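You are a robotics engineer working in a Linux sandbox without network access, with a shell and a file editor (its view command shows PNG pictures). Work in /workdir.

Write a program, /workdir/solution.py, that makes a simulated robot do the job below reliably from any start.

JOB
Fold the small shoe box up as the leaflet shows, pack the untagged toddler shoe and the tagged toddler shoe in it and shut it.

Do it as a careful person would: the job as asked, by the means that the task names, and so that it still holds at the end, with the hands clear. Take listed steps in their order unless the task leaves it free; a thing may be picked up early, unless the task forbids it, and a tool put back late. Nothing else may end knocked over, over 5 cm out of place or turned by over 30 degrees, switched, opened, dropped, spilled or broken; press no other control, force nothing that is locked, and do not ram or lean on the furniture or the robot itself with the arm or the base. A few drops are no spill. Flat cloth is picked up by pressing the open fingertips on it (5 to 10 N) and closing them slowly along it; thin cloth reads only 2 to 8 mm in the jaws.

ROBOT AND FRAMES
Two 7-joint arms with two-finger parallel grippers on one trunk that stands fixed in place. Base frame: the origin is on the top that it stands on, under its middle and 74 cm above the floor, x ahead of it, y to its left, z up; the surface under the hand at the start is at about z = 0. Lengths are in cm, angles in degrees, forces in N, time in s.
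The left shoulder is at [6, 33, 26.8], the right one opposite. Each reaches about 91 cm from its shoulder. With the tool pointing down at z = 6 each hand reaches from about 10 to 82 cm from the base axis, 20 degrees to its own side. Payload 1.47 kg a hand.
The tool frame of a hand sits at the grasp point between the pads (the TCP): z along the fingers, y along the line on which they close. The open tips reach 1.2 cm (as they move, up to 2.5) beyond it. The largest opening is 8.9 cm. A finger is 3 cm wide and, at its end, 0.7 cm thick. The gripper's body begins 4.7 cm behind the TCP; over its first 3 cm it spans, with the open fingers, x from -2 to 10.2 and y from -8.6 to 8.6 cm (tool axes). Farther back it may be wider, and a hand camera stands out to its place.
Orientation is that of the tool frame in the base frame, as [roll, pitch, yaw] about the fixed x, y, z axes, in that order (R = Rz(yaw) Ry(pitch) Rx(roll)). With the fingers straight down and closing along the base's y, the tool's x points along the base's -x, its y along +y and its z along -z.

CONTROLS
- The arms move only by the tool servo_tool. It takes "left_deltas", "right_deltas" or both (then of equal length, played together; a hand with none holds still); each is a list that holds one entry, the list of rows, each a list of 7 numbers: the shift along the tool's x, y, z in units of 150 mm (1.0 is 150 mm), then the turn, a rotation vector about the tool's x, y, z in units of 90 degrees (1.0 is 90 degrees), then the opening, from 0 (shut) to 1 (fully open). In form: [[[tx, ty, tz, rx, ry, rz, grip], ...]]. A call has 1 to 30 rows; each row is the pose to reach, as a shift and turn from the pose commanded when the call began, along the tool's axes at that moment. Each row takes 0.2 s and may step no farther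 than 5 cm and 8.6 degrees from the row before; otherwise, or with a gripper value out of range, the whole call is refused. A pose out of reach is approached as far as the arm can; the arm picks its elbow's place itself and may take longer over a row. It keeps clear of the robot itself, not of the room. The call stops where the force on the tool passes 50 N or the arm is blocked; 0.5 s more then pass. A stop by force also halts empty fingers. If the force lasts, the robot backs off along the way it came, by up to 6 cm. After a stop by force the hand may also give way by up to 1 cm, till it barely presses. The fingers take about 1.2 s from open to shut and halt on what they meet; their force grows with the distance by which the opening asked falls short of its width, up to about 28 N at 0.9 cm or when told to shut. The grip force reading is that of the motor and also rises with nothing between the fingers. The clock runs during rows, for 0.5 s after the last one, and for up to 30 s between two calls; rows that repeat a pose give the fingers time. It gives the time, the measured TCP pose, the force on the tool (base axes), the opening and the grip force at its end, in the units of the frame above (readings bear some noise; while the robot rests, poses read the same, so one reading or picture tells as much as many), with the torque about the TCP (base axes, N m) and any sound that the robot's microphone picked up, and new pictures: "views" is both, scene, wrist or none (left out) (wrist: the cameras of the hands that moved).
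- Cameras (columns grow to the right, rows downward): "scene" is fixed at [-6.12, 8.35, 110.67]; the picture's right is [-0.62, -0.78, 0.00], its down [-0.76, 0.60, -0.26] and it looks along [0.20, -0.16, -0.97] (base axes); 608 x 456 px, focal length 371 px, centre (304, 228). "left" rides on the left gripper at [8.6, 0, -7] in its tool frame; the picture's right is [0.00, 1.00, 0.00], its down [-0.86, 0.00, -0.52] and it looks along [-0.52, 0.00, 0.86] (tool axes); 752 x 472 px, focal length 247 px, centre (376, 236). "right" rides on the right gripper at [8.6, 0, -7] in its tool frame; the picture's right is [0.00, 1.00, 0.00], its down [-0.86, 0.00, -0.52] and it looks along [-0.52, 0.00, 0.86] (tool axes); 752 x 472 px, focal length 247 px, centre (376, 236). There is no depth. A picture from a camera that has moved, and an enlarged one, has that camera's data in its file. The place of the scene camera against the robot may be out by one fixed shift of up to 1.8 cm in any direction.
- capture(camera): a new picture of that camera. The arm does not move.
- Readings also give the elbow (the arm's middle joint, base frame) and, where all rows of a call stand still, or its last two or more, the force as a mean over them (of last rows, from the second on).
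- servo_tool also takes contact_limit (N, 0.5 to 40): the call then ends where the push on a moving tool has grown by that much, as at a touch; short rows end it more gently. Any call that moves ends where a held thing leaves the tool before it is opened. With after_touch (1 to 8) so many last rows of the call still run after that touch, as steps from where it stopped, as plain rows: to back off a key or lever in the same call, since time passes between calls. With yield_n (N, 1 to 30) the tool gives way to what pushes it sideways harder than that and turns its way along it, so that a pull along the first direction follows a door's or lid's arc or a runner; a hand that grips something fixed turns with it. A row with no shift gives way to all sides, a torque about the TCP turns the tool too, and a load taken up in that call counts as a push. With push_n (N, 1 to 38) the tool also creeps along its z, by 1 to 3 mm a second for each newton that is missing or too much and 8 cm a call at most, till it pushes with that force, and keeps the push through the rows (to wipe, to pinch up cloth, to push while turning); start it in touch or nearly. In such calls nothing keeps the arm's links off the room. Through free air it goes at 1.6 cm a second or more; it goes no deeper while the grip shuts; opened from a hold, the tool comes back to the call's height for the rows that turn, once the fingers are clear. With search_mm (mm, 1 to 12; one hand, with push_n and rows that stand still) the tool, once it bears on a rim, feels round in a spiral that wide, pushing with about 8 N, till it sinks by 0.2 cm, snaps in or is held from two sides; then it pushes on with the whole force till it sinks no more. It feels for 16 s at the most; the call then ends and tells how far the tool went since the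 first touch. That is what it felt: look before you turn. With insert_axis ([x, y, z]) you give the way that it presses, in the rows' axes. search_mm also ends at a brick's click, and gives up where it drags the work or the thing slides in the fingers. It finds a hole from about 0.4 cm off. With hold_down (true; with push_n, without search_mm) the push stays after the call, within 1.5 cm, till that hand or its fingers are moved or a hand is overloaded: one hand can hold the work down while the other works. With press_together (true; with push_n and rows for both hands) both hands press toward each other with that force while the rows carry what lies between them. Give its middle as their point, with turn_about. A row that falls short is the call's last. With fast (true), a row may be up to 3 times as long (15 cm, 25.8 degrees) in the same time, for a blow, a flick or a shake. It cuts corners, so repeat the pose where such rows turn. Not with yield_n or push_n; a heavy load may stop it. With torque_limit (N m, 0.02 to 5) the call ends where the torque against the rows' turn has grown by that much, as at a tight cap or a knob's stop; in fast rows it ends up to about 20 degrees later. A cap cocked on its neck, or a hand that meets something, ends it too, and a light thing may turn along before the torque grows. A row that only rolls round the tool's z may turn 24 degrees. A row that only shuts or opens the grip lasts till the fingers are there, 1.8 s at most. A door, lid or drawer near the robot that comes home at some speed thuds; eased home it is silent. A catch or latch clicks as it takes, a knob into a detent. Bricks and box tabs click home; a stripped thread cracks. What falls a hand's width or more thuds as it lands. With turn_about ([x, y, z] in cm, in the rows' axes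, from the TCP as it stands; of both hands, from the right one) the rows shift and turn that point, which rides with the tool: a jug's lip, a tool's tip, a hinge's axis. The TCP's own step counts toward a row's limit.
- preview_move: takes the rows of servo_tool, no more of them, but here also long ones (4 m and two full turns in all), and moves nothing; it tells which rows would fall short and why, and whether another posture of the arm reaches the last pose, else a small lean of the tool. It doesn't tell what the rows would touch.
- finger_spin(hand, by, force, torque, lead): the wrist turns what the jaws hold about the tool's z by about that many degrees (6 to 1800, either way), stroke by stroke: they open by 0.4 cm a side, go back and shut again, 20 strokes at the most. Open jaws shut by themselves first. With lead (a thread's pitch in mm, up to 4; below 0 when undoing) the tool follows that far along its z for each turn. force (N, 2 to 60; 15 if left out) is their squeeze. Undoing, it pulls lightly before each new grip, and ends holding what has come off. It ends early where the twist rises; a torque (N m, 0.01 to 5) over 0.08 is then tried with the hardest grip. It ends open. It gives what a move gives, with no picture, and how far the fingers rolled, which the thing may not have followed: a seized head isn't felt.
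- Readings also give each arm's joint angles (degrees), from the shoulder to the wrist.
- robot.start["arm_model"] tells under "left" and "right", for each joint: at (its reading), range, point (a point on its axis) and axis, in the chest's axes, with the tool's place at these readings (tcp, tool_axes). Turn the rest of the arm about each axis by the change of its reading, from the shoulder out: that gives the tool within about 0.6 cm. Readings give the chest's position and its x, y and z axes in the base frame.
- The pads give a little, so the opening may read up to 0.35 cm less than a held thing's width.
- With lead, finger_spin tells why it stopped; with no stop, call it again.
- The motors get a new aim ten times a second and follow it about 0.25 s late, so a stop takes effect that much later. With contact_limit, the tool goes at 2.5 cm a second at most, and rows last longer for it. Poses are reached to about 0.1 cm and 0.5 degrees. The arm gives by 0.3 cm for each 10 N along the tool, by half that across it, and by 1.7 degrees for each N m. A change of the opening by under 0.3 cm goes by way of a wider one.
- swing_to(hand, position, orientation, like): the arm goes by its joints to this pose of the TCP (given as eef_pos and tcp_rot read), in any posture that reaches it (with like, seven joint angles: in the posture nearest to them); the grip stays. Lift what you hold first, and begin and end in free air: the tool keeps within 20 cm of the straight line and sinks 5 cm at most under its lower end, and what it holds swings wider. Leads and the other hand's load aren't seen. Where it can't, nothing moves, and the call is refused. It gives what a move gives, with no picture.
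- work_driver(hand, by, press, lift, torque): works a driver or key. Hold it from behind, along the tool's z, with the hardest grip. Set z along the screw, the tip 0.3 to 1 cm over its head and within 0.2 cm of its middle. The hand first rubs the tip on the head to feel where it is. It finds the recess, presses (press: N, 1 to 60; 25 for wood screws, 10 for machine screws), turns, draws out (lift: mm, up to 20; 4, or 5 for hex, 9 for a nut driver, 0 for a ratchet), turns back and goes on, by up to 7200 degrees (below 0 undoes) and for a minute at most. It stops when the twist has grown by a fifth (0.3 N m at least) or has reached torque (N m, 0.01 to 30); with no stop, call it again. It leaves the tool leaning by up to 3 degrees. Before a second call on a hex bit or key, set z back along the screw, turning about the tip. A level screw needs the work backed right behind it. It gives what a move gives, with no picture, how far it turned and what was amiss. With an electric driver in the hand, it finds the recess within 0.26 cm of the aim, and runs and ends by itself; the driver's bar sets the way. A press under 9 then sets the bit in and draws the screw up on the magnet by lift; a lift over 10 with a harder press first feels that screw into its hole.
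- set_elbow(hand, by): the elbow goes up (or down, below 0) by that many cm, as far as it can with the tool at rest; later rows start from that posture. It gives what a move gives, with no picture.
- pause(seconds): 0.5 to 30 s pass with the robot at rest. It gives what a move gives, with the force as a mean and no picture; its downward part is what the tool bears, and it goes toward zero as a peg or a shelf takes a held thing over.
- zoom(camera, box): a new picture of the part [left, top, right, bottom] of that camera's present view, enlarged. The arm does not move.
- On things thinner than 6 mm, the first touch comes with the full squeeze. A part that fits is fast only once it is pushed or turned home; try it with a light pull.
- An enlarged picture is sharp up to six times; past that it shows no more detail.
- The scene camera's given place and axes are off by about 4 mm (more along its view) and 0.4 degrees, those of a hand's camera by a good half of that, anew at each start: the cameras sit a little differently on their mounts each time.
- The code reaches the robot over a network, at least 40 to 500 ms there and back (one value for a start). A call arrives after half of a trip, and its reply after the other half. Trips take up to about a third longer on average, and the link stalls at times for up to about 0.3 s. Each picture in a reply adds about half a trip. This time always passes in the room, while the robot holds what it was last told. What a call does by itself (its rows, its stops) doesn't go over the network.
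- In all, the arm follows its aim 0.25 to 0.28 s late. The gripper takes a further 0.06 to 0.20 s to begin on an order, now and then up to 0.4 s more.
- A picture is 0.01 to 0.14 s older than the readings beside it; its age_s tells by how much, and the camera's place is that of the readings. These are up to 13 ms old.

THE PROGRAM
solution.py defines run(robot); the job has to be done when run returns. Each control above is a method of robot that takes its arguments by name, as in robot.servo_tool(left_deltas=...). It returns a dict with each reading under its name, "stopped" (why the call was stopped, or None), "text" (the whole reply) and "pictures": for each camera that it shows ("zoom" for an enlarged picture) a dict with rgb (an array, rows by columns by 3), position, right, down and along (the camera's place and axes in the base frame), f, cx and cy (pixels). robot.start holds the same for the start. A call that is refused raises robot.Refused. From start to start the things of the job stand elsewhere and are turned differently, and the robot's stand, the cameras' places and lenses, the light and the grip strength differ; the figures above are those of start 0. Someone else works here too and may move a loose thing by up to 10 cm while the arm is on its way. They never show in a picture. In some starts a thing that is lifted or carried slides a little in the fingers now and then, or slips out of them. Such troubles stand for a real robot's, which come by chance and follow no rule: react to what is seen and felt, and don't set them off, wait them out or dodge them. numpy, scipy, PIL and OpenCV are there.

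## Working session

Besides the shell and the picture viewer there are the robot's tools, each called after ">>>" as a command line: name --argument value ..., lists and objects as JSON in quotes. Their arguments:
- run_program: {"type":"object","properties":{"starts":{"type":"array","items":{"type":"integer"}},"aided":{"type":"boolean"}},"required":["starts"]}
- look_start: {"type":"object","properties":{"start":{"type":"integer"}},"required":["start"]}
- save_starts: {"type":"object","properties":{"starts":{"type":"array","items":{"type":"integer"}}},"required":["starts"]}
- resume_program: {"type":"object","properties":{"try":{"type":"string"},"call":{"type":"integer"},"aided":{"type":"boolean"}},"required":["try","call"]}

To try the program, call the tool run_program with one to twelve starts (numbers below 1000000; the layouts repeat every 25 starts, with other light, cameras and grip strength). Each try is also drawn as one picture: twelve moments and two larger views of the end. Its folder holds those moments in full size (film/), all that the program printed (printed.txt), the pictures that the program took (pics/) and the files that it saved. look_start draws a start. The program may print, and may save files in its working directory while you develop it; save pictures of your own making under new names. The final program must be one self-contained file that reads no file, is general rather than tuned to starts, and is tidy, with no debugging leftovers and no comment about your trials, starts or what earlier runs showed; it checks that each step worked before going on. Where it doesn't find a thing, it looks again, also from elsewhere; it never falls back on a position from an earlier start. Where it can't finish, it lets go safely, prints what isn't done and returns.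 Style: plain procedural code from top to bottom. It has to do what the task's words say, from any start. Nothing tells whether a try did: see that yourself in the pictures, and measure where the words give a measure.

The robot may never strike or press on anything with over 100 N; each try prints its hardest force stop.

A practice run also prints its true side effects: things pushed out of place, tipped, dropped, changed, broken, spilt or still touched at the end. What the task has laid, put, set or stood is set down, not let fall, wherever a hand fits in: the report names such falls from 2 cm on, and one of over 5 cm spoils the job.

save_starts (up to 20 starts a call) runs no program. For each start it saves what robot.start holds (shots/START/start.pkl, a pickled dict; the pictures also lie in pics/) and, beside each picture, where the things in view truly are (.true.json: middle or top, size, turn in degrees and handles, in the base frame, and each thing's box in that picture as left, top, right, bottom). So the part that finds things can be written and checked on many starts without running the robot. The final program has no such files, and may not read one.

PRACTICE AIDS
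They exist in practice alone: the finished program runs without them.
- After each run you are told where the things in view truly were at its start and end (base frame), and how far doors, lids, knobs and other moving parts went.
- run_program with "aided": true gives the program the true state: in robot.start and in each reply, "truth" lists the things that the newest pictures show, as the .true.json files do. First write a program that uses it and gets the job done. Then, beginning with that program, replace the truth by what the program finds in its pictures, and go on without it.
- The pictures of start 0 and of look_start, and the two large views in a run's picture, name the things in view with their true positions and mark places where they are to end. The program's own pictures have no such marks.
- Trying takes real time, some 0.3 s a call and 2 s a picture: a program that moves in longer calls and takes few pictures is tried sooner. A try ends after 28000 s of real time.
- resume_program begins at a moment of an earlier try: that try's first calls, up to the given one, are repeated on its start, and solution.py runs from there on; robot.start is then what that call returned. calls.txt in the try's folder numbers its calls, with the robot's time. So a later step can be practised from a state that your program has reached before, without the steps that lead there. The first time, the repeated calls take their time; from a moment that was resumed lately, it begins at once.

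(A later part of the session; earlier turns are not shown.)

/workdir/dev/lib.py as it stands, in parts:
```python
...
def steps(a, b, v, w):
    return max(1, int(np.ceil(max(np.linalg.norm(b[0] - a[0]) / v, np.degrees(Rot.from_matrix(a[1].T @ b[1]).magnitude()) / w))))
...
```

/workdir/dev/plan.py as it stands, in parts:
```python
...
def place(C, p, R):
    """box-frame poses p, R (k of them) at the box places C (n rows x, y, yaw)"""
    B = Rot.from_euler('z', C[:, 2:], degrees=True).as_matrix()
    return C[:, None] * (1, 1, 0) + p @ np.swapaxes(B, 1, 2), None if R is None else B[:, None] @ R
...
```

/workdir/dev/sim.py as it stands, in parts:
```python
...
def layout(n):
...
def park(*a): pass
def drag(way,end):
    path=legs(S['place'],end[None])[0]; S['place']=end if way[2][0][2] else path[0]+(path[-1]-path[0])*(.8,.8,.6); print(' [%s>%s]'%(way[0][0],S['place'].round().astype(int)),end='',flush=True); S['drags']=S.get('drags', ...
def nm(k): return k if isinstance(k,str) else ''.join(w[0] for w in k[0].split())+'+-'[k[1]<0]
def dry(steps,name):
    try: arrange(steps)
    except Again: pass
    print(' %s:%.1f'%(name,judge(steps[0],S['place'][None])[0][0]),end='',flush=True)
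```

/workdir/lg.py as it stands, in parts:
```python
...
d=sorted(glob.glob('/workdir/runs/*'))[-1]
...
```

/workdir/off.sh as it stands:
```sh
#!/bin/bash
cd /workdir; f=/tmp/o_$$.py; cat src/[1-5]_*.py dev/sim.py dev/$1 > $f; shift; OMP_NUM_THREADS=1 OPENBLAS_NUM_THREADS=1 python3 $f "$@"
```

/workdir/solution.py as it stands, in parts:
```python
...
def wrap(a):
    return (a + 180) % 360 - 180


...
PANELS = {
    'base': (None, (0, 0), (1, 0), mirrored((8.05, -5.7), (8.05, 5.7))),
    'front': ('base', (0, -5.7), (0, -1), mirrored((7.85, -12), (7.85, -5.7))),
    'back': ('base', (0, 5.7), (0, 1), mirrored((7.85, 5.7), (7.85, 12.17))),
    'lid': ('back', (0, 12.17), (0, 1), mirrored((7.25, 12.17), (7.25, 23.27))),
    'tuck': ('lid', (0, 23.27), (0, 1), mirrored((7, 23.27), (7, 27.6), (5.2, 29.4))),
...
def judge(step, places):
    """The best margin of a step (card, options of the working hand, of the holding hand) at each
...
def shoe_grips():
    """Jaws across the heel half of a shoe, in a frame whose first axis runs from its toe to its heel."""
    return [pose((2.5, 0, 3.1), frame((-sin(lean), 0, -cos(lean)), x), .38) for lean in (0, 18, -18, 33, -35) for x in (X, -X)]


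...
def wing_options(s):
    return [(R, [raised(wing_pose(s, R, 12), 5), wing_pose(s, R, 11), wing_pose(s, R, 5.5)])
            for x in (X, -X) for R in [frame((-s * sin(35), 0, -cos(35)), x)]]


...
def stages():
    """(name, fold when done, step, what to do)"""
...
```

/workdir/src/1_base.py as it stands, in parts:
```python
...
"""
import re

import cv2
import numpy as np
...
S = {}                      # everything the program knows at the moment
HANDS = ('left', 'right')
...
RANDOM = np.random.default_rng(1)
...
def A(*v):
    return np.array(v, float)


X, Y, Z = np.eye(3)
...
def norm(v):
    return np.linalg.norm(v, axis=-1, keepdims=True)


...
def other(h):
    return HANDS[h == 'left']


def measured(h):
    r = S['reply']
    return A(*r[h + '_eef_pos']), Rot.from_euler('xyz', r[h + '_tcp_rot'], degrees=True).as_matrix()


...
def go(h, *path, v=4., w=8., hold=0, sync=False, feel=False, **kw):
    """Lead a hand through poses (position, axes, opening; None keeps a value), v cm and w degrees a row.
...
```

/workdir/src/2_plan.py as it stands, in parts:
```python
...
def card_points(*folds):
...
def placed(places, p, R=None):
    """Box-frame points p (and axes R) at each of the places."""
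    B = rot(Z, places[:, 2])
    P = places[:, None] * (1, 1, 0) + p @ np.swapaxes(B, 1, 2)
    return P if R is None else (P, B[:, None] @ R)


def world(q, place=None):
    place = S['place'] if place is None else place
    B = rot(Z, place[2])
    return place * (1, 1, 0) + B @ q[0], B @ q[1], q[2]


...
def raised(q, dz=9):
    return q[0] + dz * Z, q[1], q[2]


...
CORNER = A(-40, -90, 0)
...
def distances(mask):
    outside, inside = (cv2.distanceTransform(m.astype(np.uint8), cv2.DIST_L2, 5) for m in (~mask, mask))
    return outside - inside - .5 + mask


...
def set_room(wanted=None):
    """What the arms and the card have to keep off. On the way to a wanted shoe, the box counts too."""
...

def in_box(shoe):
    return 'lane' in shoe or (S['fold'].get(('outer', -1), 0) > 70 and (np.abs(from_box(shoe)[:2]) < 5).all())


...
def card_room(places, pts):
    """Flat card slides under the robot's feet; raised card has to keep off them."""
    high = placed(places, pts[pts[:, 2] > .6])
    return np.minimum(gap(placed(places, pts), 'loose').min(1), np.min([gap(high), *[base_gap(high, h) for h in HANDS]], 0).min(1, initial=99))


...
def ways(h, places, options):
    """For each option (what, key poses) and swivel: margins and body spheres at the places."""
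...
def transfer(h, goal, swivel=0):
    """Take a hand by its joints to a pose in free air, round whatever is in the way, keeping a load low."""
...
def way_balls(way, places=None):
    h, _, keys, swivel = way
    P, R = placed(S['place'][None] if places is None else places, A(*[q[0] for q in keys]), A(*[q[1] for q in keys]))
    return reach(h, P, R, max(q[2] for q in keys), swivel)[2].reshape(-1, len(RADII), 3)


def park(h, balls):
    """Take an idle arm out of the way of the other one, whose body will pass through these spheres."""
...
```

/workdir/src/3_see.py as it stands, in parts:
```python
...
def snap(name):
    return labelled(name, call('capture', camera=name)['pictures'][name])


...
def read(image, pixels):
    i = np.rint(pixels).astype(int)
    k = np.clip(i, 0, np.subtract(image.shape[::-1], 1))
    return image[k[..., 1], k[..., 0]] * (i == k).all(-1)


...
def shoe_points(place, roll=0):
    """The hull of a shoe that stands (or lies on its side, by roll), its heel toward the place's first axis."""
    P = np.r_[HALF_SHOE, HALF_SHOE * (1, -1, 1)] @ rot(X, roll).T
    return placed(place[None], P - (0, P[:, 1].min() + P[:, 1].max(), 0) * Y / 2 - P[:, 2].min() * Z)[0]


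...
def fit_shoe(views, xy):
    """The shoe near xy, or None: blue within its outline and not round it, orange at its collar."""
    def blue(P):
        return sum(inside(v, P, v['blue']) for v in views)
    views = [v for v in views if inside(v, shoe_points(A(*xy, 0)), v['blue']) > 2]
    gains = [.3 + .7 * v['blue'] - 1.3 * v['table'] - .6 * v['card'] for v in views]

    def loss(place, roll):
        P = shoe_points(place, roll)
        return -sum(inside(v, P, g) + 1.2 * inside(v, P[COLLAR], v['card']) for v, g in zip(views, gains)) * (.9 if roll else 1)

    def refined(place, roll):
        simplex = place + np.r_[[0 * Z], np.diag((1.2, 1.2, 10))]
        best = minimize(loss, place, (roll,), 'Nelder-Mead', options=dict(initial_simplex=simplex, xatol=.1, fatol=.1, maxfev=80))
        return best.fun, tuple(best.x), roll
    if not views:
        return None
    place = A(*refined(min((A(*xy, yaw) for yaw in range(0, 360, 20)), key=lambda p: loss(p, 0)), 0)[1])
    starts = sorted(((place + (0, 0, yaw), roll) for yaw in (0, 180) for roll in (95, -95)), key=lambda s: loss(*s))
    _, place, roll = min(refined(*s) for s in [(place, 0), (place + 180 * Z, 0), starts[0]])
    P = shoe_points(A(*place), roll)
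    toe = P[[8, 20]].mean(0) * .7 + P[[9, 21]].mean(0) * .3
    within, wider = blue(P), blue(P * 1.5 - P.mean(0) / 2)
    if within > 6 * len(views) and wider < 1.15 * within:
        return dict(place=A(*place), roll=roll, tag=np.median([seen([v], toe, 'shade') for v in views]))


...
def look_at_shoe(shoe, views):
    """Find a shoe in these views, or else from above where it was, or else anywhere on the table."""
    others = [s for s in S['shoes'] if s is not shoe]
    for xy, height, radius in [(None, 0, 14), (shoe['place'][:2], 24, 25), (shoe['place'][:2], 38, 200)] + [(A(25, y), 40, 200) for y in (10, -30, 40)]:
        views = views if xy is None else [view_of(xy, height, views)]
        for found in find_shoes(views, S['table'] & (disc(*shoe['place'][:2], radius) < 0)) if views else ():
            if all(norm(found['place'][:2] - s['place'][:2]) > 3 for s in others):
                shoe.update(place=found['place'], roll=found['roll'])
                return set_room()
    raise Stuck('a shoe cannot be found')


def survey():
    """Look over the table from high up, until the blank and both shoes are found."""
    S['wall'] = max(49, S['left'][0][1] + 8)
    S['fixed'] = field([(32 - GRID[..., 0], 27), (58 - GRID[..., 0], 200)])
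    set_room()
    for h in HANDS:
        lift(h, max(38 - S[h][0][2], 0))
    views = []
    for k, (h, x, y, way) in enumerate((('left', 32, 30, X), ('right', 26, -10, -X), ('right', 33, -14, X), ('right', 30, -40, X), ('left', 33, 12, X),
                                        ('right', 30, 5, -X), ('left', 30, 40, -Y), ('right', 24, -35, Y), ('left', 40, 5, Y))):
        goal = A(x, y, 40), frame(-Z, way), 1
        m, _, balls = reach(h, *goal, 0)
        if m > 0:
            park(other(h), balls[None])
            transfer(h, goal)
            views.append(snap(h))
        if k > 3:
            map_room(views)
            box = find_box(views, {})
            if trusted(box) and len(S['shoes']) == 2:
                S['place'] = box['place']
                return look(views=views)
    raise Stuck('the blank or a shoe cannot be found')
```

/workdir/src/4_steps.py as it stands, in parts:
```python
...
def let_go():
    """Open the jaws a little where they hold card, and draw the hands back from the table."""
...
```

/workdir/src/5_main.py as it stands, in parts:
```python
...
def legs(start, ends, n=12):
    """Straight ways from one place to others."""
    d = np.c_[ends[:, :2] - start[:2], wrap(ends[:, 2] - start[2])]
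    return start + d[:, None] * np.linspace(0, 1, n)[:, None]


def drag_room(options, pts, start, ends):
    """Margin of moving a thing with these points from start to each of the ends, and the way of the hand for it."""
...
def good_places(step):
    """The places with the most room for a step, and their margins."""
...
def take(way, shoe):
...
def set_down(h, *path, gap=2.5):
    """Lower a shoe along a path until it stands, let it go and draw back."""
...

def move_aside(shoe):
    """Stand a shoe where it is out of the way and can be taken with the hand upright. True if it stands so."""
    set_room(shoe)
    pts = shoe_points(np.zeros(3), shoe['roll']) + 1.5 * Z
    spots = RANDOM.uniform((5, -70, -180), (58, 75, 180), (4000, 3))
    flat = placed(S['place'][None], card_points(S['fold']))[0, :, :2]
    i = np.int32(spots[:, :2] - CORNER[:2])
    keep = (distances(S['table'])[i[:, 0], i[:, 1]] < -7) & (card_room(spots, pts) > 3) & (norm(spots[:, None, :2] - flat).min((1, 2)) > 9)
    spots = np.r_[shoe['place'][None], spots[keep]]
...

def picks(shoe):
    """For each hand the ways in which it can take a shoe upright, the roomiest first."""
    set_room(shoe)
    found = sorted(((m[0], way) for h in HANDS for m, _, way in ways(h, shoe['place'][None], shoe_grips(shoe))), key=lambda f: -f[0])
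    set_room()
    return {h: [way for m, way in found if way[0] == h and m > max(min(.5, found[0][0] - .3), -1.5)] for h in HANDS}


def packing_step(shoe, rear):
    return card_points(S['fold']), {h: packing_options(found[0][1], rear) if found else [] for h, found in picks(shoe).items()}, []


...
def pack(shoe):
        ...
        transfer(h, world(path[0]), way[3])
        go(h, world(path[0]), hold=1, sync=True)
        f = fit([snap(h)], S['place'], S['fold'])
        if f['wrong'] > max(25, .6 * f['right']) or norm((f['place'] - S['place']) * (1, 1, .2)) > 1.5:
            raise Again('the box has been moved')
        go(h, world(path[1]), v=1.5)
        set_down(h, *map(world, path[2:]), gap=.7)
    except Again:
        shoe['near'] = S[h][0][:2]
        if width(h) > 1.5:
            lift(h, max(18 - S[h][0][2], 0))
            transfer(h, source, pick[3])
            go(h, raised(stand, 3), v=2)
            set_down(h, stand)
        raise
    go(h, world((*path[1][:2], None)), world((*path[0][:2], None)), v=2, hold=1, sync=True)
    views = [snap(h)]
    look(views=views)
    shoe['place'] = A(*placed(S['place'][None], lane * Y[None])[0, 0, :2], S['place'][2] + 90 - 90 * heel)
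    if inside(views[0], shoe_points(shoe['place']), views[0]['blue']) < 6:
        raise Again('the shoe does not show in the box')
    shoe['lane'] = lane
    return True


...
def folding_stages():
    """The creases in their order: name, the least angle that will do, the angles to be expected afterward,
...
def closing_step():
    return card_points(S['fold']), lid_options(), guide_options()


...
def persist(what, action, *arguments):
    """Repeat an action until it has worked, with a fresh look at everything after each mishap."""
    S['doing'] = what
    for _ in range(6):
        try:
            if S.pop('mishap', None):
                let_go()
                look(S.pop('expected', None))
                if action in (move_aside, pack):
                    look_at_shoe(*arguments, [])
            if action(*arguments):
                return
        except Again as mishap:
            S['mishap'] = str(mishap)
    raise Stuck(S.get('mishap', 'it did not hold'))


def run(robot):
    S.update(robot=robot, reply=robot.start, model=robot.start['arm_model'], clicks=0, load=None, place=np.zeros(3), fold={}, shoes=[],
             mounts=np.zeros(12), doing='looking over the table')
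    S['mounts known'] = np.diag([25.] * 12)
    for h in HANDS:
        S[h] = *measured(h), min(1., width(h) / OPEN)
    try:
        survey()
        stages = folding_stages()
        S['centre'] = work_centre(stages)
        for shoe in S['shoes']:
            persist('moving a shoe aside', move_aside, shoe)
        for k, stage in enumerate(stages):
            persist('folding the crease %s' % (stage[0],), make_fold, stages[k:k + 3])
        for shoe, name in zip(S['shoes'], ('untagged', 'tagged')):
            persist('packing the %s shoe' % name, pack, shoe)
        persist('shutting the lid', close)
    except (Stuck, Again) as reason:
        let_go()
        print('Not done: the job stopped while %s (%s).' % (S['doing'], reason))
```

View /workdir/shots/5/pics/000_scene.png

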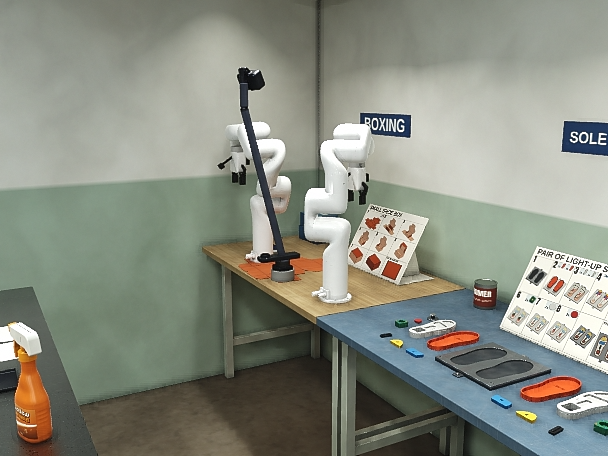

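```bash
cd /workdir
python3 - <<'E'
p='src/5_main.py'; s=open(p).read()
a=s.index('def move_aside(shoe):'); b=s.index('def picks(shoe):')
s=s[:a]+'''def work_centre(step):
    """Where the box will have to lie for a step, once the shoes are out of the way."""
    shoes, S['shoes'] = S['shoes'], []
    set_room()
    centre = np.median(good_places(step)[0][:, :2], 0)
    S['shoes'] = shoes
    set_room()
    return centre


def better_spot(shoe):
    """A place where a shoe is out of the way and can be taken with the hand upright, and the way of the
    hand that takes it there; None if it had better stay."""
    pts = shoe_points(np.zeros(3), shoe['roll']) + 1.5 * Z
    spots = RANDOM.uniform((5, -70, -180), (58, 75, 180), (4000, 3))
    flat = placed(S['place'][None], card_points(S['fold']))[0, :, :2]
    i = np.int32(spots[:, :2] - CORNER[:2])
    keep = (distances(S['table'])[i[:, 0], i[:, 1]] < -7) & (card_room(spots, pts) > 3) & (norm(spots[:, None, :2] - flat).min((1, 2)) > 9)
    spots = np.r_[shoe['place'][None], spots[keep]]
    handy = np.max([m for h in HANDS for m, _, _ in ways(h, spots, shoe_grips(shoe))], 0)
    worth = 5 * np.minimum(handy, 1) + np.minimum(norm(spots[:, :2] - S['centre'])[:, 0], 36) / 3 * (not S['fold'].get('front'))
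    k = np.argsort(-worth + norm(spots[:, :2] - spots[0, :2])[:, 0] / 30)[:300]
    room, how = drag_room(shoe_grips(shoe, (0, 18, -18, 33, -33, 45, -45)), pts, spots[0], spots[k])
    score = worth[k] + 8 * np.minimum(room - .5, 0) - np.abs(np.diff(legs(spots[0], spots[k], 2), axis=1))[:, 0] @ (.02, .02, .003)
    best = np.argmax(score)
    if score[best] > worth[0] + .7 and room[best] > -1:
        return spots[k[best]], how[best]['work']


def move_aside(shoe):
    """Carry a shoe, just above the table, to a better spot. True if it needs none."""
    set_room(shoe)
    end, way = better_spot(shoe) or (None, None)
    if way:
        h, q = way[0], (*way[1][:2], 0)
        park(other(h), way_balls(way, legs(shoe['place'], end[None], 4)[0]))
        take(way, shoe)
        go(h, *[world(raised(q, 1.5), place) for place in legs(shoe['place'], end[None])[0]], v=2, w=6)
        set_down(h, world(raised(q, -.1), end))
        shoe['place'] = end
        go(h, world((*way[2][0][:2], None), end), v=2, hold=1, sync=True)
        look_at_shoe(shoe, [snap(h)])
    set_room()
    return not way


'''+s[b:]
s=s.replace("        shoe['near'] = S[h][0][:2]\n","")
s=s.replace("""    shoe['place'] = A(*placed(S['place'][None], lane * Y[None])[0, 0, :2], S['place'][2] + 90 - 90 * heel)
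""","""    shoe['place'] = lane_place(lane)  + (90 - 90 * heel) * Z
""".replace(")  +",") +"))
s=s.replace("""            if S.pop('mishap', None):
                let_go()
""","""            if S.pop('mishap', None):
                if S['load']:
                    arguments[0]['place'] = A(*measured(S['load'])[0][:2], 0)
                let_go()
""")
s=s.replace("S['centre'] = work_centre(stages)","S['centre'] = work_centre(stages[1][3])")
open(p,'w').write(s)

p='src/2_plan.py'; s=open(p).read()
s=s.replace('''def in_box(shoe):''','''def lane_place(v):
    return A(*placed(S['place'][None], v * Y[None])[0, 0, :2], S['place'][2])


def in_box(shoe):''')
open(p,'w').write(s)

p='src/3_see.py'; s=open(p).read()
s=s.replace("""    others = [s for s in S['shoes'] if s is not shoe]
""","""    others = [lane_place(s['lane']) if 'lane' in s else s['place'] for s in S['shoes'] if s is not shoe]
""").replace("""norm(found['place'][:2] - s['place'][:2]) > 3 for s in others)""","""norm(found['place'][:2] - place[:2]) > 3 for place in others)""")
s=s.replace("""    if within > 6 * len(views) and wider < 1.15 * within:""","""    crowded = any('lane' in shoe for shoe in S['shoes']) and norm(xy - S['place'][:2]) < 9
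    if within > 6 * len(views) and wider < (1.8 if crowded else 1.15) * within:""")
s=s.replace("""        if m > 0:
            park(other(h), balls[None])
            transfer(h, goal)
            views.append(snap(h))
""","""        if m > 0:
            with suppress(Again):
                park(other(h), balls[None])
                transfer(h, goal)
            views.append(snap(h))
""")
open(p,'w').write(s)
p='src/1_base.py'; s=open(p).read()
s=s.replace("import re\n","import re\nfrom contextlib import suppress\n")
open(p,'w').write(s)
E
cat > dev/s3.py <<'E'
def aside(shoe):
    for _ in range(4):
        set_room(shoe); r=better_spot(shoe); set_room()
        if not r: return
        print(' {%s %s>%s lean%d}'%(r[1][0][0],shoe['place'].round().astype(int),r[0].round().astype(int),np.degrees(np.arccos(-r[1][1][1][2,2]))),end=''); shoe['place']=r[0]; set_room()
for n in map(int,sys.argv[1:]):
    layout(n); st=folding_stages(); t=time.time(); S['centre']=work_centre(st[1][3]); print('L',n,'c',S['centre'].round(),end='')
    for shoe in S['shoes']: aside(shoe)
    for k,s in enumerate(st):
        dry([x[3] for x in st[k:k+3]],nm(s[0])); S['fold'].update(s[2])
    for k,shoe in enumerate(S['shoes']):
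        aside(shoe)
        dry([packing_step(shoe,not k),*[packing_step(s,False) for s in S['shoes'][k+1:]],closing_step()],'pack'); shoe['lane']=3-5*k; set_room()
    for s in (1,-1): dry([(card_points(S['fold']), wing_options(s), []), closing_step()],'pw')
    dry([closing_step()],'shut')
    print(' | drags',S.get('drags'),'%.0fs'%(time.time()-t))
E
sed -i 's/^def drag(way,end):/def drag(way,end):/; s/print(. \[%s>%s\].%(way\[0\]\[0\],S\[.place.\].round().astype(int))/print(" [%s %d,%d,%d]"%(way[0][0],*S["place"].round())/' dev/sim.py
(./off.sh s3.py 3 6 0 8 2 4 > /tmp/a.txt 2>&1 &) ; ./off.sh s3.py 10 1 12 7 9 11 > /tmp/b.txt 2>&1; sleep 40; cat /tmp/a.txt /tmp/b.txt
```

```text
L 3 c [25. 24.] {l [29 31 -9]>[ 32  62 -16] lean0} [l 25,23,-29] [l 27,22,-28] front:2.2 [r 27,19,25] fe+:3.0 fe-:2.5 [l 34,18,40] be+:3.0 be-:2.4 [l 35,19,19] tuck:0.7 [l 38,24,50] [l 36,33,-185] w+:1.0 [l 34,33,-194] w-:1.1 [l 32,27,112] i+:2.2 o+:0.9 o+:2.7 [l 30,27,70] i-:3.0 o-:3.0 o-:0.5 pack:3.0 pack:3.0 pw:3.0 pw:3.0 [r 30,30,1] shut:2.3 | drags 11 32s
L 6 c [25. 27.] {l [10 53 62]>[10 63 53] lean18} {r [ 16 -16 -58]>[ 22 -17 -53] lean33} [l 26,26,-33] [l 28,24,-32] front:1.3 [l 29,20,32] fe+:1.9 fe-:3.0 be+:1.0 [l 33,19,44] be-:2.1 [l 33,21,15] tuck:0.7 [l 43,27,72] w+:0.4 [l 46,29,72] w-:0.5 i+:-99.0 o+:-99.0 o+:-99.0 i-:-99.0 o-:-99.0 o-:-99.0 pack:-99.0 pack:-99.0 pw:2.7 pw:0.1 shut:-99.0 | drags 7 55s
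L 0 c [25.  2.] {r [ 21 -38  52]>[ 27 -44  62] lean33} [l 29,2,-38] front:1.0 fe+:1.0 [l 35,-4,45] fe-:2.2 be+:2.5 be-:3.0 [l 36,-7,53] tuck:0.7 w+:2.2 w-:0.7 [l 26,3,9] i+:2.1 o+:2.1 o+:2.2 [l 26,3,89] i-:2.2 o-:3.0 o-:0.5 pack:-99.0 pack:3.0 [l 30,3,81] pw:2.2 [l 33,3,88] pw:3.0 shut:2.2 | drags 7 27s
L 8 c [26.  1.] {r [  18   14 -252]>[29 38 87] lean45} {r [  21  -38 -157]>[  20  -53 -128] lean33} [l 27,-2,-42] front:2.2 [l 27,1,57] fe+:2.2 fe-:2.5 be+:2.2 be-:0.7 [l 36,-3,64] tuck:0.7 w+:2.1 w-:0.7 [l 26,-3,6] i+:3.0 o+:3.0 o+:2.2 [l 37,-3,11] i-:2.4 o-:2.9 [l 43,-1,2] o-:0.5 pack:3.0 pack:3.0 [l 31,-3,64] pw:3.0 [l 34,4,87] pw:3.0 shut:2.2 | drags 8 29s
L 2 c [25. 25.] {l [  17   43 -172]>[ 17  61 159] lean33} [l 30,26,-24] front:2.0 [r 32,23,42] fe+:2.5 fe-:3.0 be+:2.1 [l 36,23,53] be-:2.8 [l 37,23,27] tuck:0.7 [l 41,24,47] [l 42,26,48] [l 41,26,49] [l 27,41,-141] w+:2.0 w-:0.6 [l 33,36,-106] i+:3.0 o+:2.6 [l 33,31,132] o+:2.8 [l 29,30,62] i-:3.0 o-:2.7 o-:0.5 pack:3.0 pack:3.0 pw:3.0 pw:2.2 [r 30,31,-2] shut:3.0 | drags 12 40s
L 4 c [28. 23.] {l [26 32 31]>[26 59 -8] lean18} {r [ 19 -21 -87]>[ 24 -22 -50] lean45} [l 27,22,-35] front:1.0 [l 30,17,29] fe+:3.0 fe-:3.0 be+:2.2L 10 c [27. 14.] {l [ 35  31 -27]>[ 36  50 -28] lean0} {r [ 19 -31 -38]>[ 27 -27 -69] lean18} [l 25,6,-101] front:2.0 [l 28,9,19] fe+:3.0 fe-:3.0 be+:3.0 be-:1.9 [l 33,-5,9] tuck:0.7 w+:3.0 w-:0.6 [l 25,2,13] i+:3.0 o+:3.0 o+:2.2 [l 30,8,65] i-:2.0 o-:3.0 o-:0.5 pack:3.0 pack:3.0 pw:3.0 pw:0.8 [l 31,6,83] shut:2.2 | drags 6 25s
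L 1 c [26. 13.] {l [25 33 48]>[26 49 26] lean18} {r [  25  -43 -116]>[  24  -47 -126] lean18} front:2.0 [r 26,3,59] fe+:2.2 fe-:3.0 be+:2.2 [l 36,0,70] be-:3.0 tuck:0.7 w+:0.7 w-:0.7 [l 35,16,98] i+:2.4 o+:2.3 o+:2.4 [l 34,16,76] i-:2.1 o-:2.1 o-:0.5 pack:3.0 pack:3.0 pw:3.0 pw:3.0 [l 35,16,106] shut:2.2 | drags 5 21s
L 12 c [27.  2.] {l [  18   17 -166]>[ 31  39 145] lean33} {r [ 22 -37  38]>[ 26 -45  38] lean18} [l 24,-4,-56] front:0.5 [l 33,5,-120] fe+:2.2 fe-:2.2 be+:2.2 be-:2.2 [l 21,4,-111] tuck:0.7 w+:3.0 w-:0.7 [r 37,5,110] i+:2.2 o+:2.2 o+:2.9 [l 37,6,63] i-:3.0 o-:3.0 o-:0.5 pack:3.0 pack:3.0 pw:3.0 pw:2.6 [l 35,5,68] shut:2.2 | drags 6 26s
L 7 c [27. 21.] {l [ 21  40 -24]>[ 21  57 -11] lean33} {r [  19  -25 -197]>[ 23 -16 169] lean33} [l 24,16,-57] front:0.8 [r 30,17,27] fe+:3.0 fe-:3.0 be+:2.2 [l 38,17,24] be-:2.1 tuck:0.7 [l 43,16,59] w+:2.1 w-:0.7 [l 31,16,94] i+:2.1 o+:2.1 o+:3.0 i-:1.2 o-:2.1 [l 29,16,79] o-:0.5 pack:3.0 pack:3.0 pw:2.4 pw:3.0 [l 31,15,110] shut:2.5 | drags 7 23s
L 9 c [26. 20.] {l [26 28  2]>[28 57  1] lean18} [l 23,13,-58] front:0.7 [r 29,14,17] fe+:3.0 fe-:3.0 be+:2.1 [l 38,13,21] be-:2.2 tuck:0.7 [l 40,9,43] w+:2.5 w-:0.7 [l 29,8,45] i+:2.2 o+:2.2 o+:1.9 i-:2.2 o-:3.0 [l 29,7,64] o-:0.5 pack:3.0 pack:3.0 pw:3.0 [l 29,9,93] pw:3.0 shut:2.8 | drags 7 28s
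L 11 c [26. 26.] {l [17 48 45]>[16 60 38] lean18} [l 29,26,-28] front:1.0 [l 28,21,32] fe+:2.9 fe-:3.0 [l 32,17,44] be+:2.2 be-:2.2 [l 34,19,18] tuck:0.7 [l 42,24,37] [l 33,33,-174] w+:1.0 w-:1.0 [l 32,27,113] i+:2.1 o+:0.7 o+:2.4 [l 31,28,59] i-:3.0 o-:2.9 o-:0.5 pack:3.0 pack:3.0 pw:3.0 pw:3.0 [r 31,30,-2] shut:2.2 | drags 9 29s
```

```bash
cd /workdir; cat lg.py; cat > dev/z2.py <<'E'


import json, time, traceback, pickle
np.set_printoptions(precision=1, suppress=True, linewidth=250)
KEY = {'front wall': 'front', 'back wall': 'back', 'lid': 'lid', 'tuck flap': 'tuck'}
for _s, _n in ((1, 'right '), (-1, 'left ')):
    for _a, _b in (('front ear',) * 2, ('back ear',) * 2, ('lid wing', 'wing'), ('outer wall', 'outer'), ('wall top', 'top'), ('inner wall', 'inner')): KEY[_n + _a] = _b, _s
D = dict(n=0, T={}, shown={}, pics=0, drags=0, mishaps=[], fmax=0)
def nm(k): return k if isinstance(k, str) else ''.join(w[0] for w in k[0].split()) + '+-'[k[1] < 0]
def f1(v): return ','.join('%.1f' % x for x in v)
def log(*a):
    with open('log.txt', 'a') as f: print('%d t%.0f' % (D['n'], S['reply']['t']), *a, file=f)
_call, _look, _drag, _arrange, _persist, _run, _shoe, _fit, _letgo, _survey, _transfer, _viewof = call, look, drag, arrange, persist, run, look_at_shoe, fit, let_go, survey, transfer, view_of
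def call(name, **kw):
    D['n'] += 1
    try: r = _call(name, **kw)
    except S['robot'].Refused as e:
        log('REFUSED', name, str(e)[:120]); raise
    for o in r.get('truth', []) or []: D['T'][o['name'].replace('small shoe box ', '')] = dict(o, n=D['n'])
    if name == 'capture': D['pics'] += 1
    with open('log.jsonl', 'a') as f: f.write(json.dumps({'n': D['n'], 'name': name, 'kw': kw, 'r': {k: v for k, v in r.items() if k not in ('pictures',)}}, default=lambda o: np.asarray(o).tolist()) + '\n')
    if r.get('stopped'): log('  stop', name, kw.get('hand') or [k[:5] for k in kw if 'deltas' in k], r['stopped'][:110])
    if r.get('heard'): log('  heard', r['heard'][:80])
    return r
def true_place():
    T = {k: o for k, o in D['T'].items() if o['n'] >= D['T'].get('small shoe box', {'n': 0})['n'] - 1}
    if 'small shoe box' not in T: return None
    c = np.array(T['small shoe box']['centre'], float); num = 0
    for k, q in (('tuck flap', 23.27j), ('lid', 12.17j), ('back wall', 5.7j), ('front wall', -5.7j), ('left outer wall', -8.05), ('right outer wall', 8.05), ('left wall top', -14.45), ('right wall top', 14.45)):
        if k in T and abs(T[k]['pivot'][2]) < .25: d = T[k]['pivot'] - c; num += complex(d[0], d[1]) * np.conj(q)
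    return A(*c[:2], np.degrees(np.angle(num)) if num else T['small shoe box']['yaw'])
def err():
    p = true_place()
    return '' if p is None else 'err(%s)' % f1([*(S['place'] - p)[:2], wrap(S['place'][2] - p[2])])
def fit(views, *a, **k):
    D['f'] = f = _fit(views, *a, **k); return f
def quality(): return 'r%d w%d d%.2f' % (D['f']['right'], D['f']['wrong'], D['f']['doubt'])
def save():
    pickle.dump({k: v for k, v in S.items() if k not in ('robot', 'reply', 'room', 'loose', 'fixed')}, open('S%04d.pkl' % D['n'], 'wb'))
def look(expected=None, views=None):
    _look(expected, views)
    true = {KEY[k]: o['now'] for k, o in D['T'].items() if k in KEY}; out = []
    for k in PANELS:
        a, b = S['fold'].get(k, 0), true.get(k, S['fold'].get(k, 0)); old = D['shown'].get(k, (0, 0))
        if max(abs(a - old[0]), abs(b - old[1])) > 4: out.append('%s=%.0f' % (nm(k), a) + ('/%.0f' % b if true else '')); D['shown'][k] = a, b
    log('look', f1(S['place']), err(), quality(), *out)
_approach = approach
def approach(way):
    p = S['place']; r = _approach(way); log('  hover', way[0][0], f1(D['f']['place'] - p), err(), quality()); return r
def view_of(*a):
    log('  view_of', f1(a[0]), a[1], quality() if 'f' in D else ''); return _viewof(*a)
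def drag(way, end):
    D['drags'] += 1; log('drag', way[0][0], f1(way[1][0]), '->', f1(end)); _drag(way, end)
def arrange(steps):
    t = time.process_time(); how = _arrange(steps); log('arranged m%.1f' % judge(steps[0], S['place'][None])[0][0], [(w[0][0], w[3]) for w in how.values() if w], 'cpu%.0f' % (time.process_time() - t)); return how
def shoes_err():
    out = []
    for s, k in zip(S['shoes'], ('untagged toddler shoe', 'tagged toddler shoe')):
        o = D['T'].get(k); out.append('%s r%d' % (f1(s['place']), s['roll']) + (' err(%s)' % f1([*(s['place'][:2] - o['centre'][:2]), wrap(s['place'][2] - o['yaw'] + 90)]) if o else ''))
    return ' | '.join(out)
def look_at_shoe(shoe, views):
    _shoe(shoe, views); log('shoes', shoes_err())
def survey():
    _survey(); log('survey wall', S['wall'], shoes_err(), [round(float(s['tag']), 1) for s in S['shoes']], S['mounts'])
    np.savez_compressed('fixed.npz', fixed=np.float16(S['fixed']))
def persist(what, action, *arguments):
    log('==', what); save()
    def wrapped(*a):
        try: return action(*a)
        except Again as e:
            log('AGAIN', str(e)[:150], [f.name for f in traceback.extract_tb(e.__traceback__)][1:]); D['mishaps'].append('%d:%s' % (D['n'], str(e)[:30])); raise
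    return _persist(what, action, *arguments)
for _name in ('make_fold', 'move_aside', 'pack', 'close'):
    def _wrap(action):
        def wrapped(*a):
            try: return action(*a)
            except Again as e:
                log('AGAIN', str(e)[:150], '>'.join(f.name for f in traceback.extract_tb(e.__traceback__)[1:])); D['mishaps'].append('%d:%s' % (D['n'], str(e)[:30])); raise
        return wrapped
    globals()[_name] = _wrap(globals()[_name])
def run(robot):
    try: _run(robot)
    except Exception:
        print(traceback.format_exc()[-700:])
    log('END'); print('calls', D['n'], 'pics', D['pics'], 'drags', D['drags'], 'cpu %.0f' % time.process_time(), D['mishaps'][:8])
E
python3 - <<'E'
p='/workdir/dev/z2.py'; s=open(p).read()
a=s.index("    def wrapped(*a):\n        try: return action"); b=s.index("    return _persist(")
s=s[:a]+s[b:]
open(p,'w').write(s)
E
cat > b.sh <<'E'
#!/bin/bash
# ./b.sh        dev build with logger;  ./b.sh final   clean build;  ./b.sh rN.py  dev build + resume script
cd /workdir; cat src/[1-5]_*.py > solution.py
[ "$1" != final ] && cat dev/z2.py >> solution.py
[ -n "$1" ] && [ "$1" != final ] && cat dev/$1 >> solution.py
python3 -m py_compile solution.py && wc -l solution.py
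E
chmod +x b.sh; ./b.sh; python3 -m pyflakes solution.py 2>&1 | head
```

```text
import json,sys,glob,numpy as np
np.set_printoptions(precision=2,suppress=True,linewidth=200)
d=sorted(glob.glob('/workdir/runs/*'))[-1]
a,b=int(sys.argv[1]),int(sys.argv[2]); hs=sys.argv[3:] or ['left','right']
for l in map(json.loads,open(d+'/log.jsonl')):
    r=l['r']
    if a<=l['n']<=b and 'left_eef_pos' in r:
        print(l['n'],r['t'],''.join(k[0] for k in l['kw'] if 'delt' in k),*[('%s %s F%s w%s'%(r[h+'_eef_pos'],r[h+'_tcp_rot'],r.get(h+'_mean force',r[h+'_wrist_force']),r[h+'_width'])).replace(',','') for h in hs],(r['stopped'] or '')[:30])
1647 solution.py
python3.13: No module named pyflakes
```

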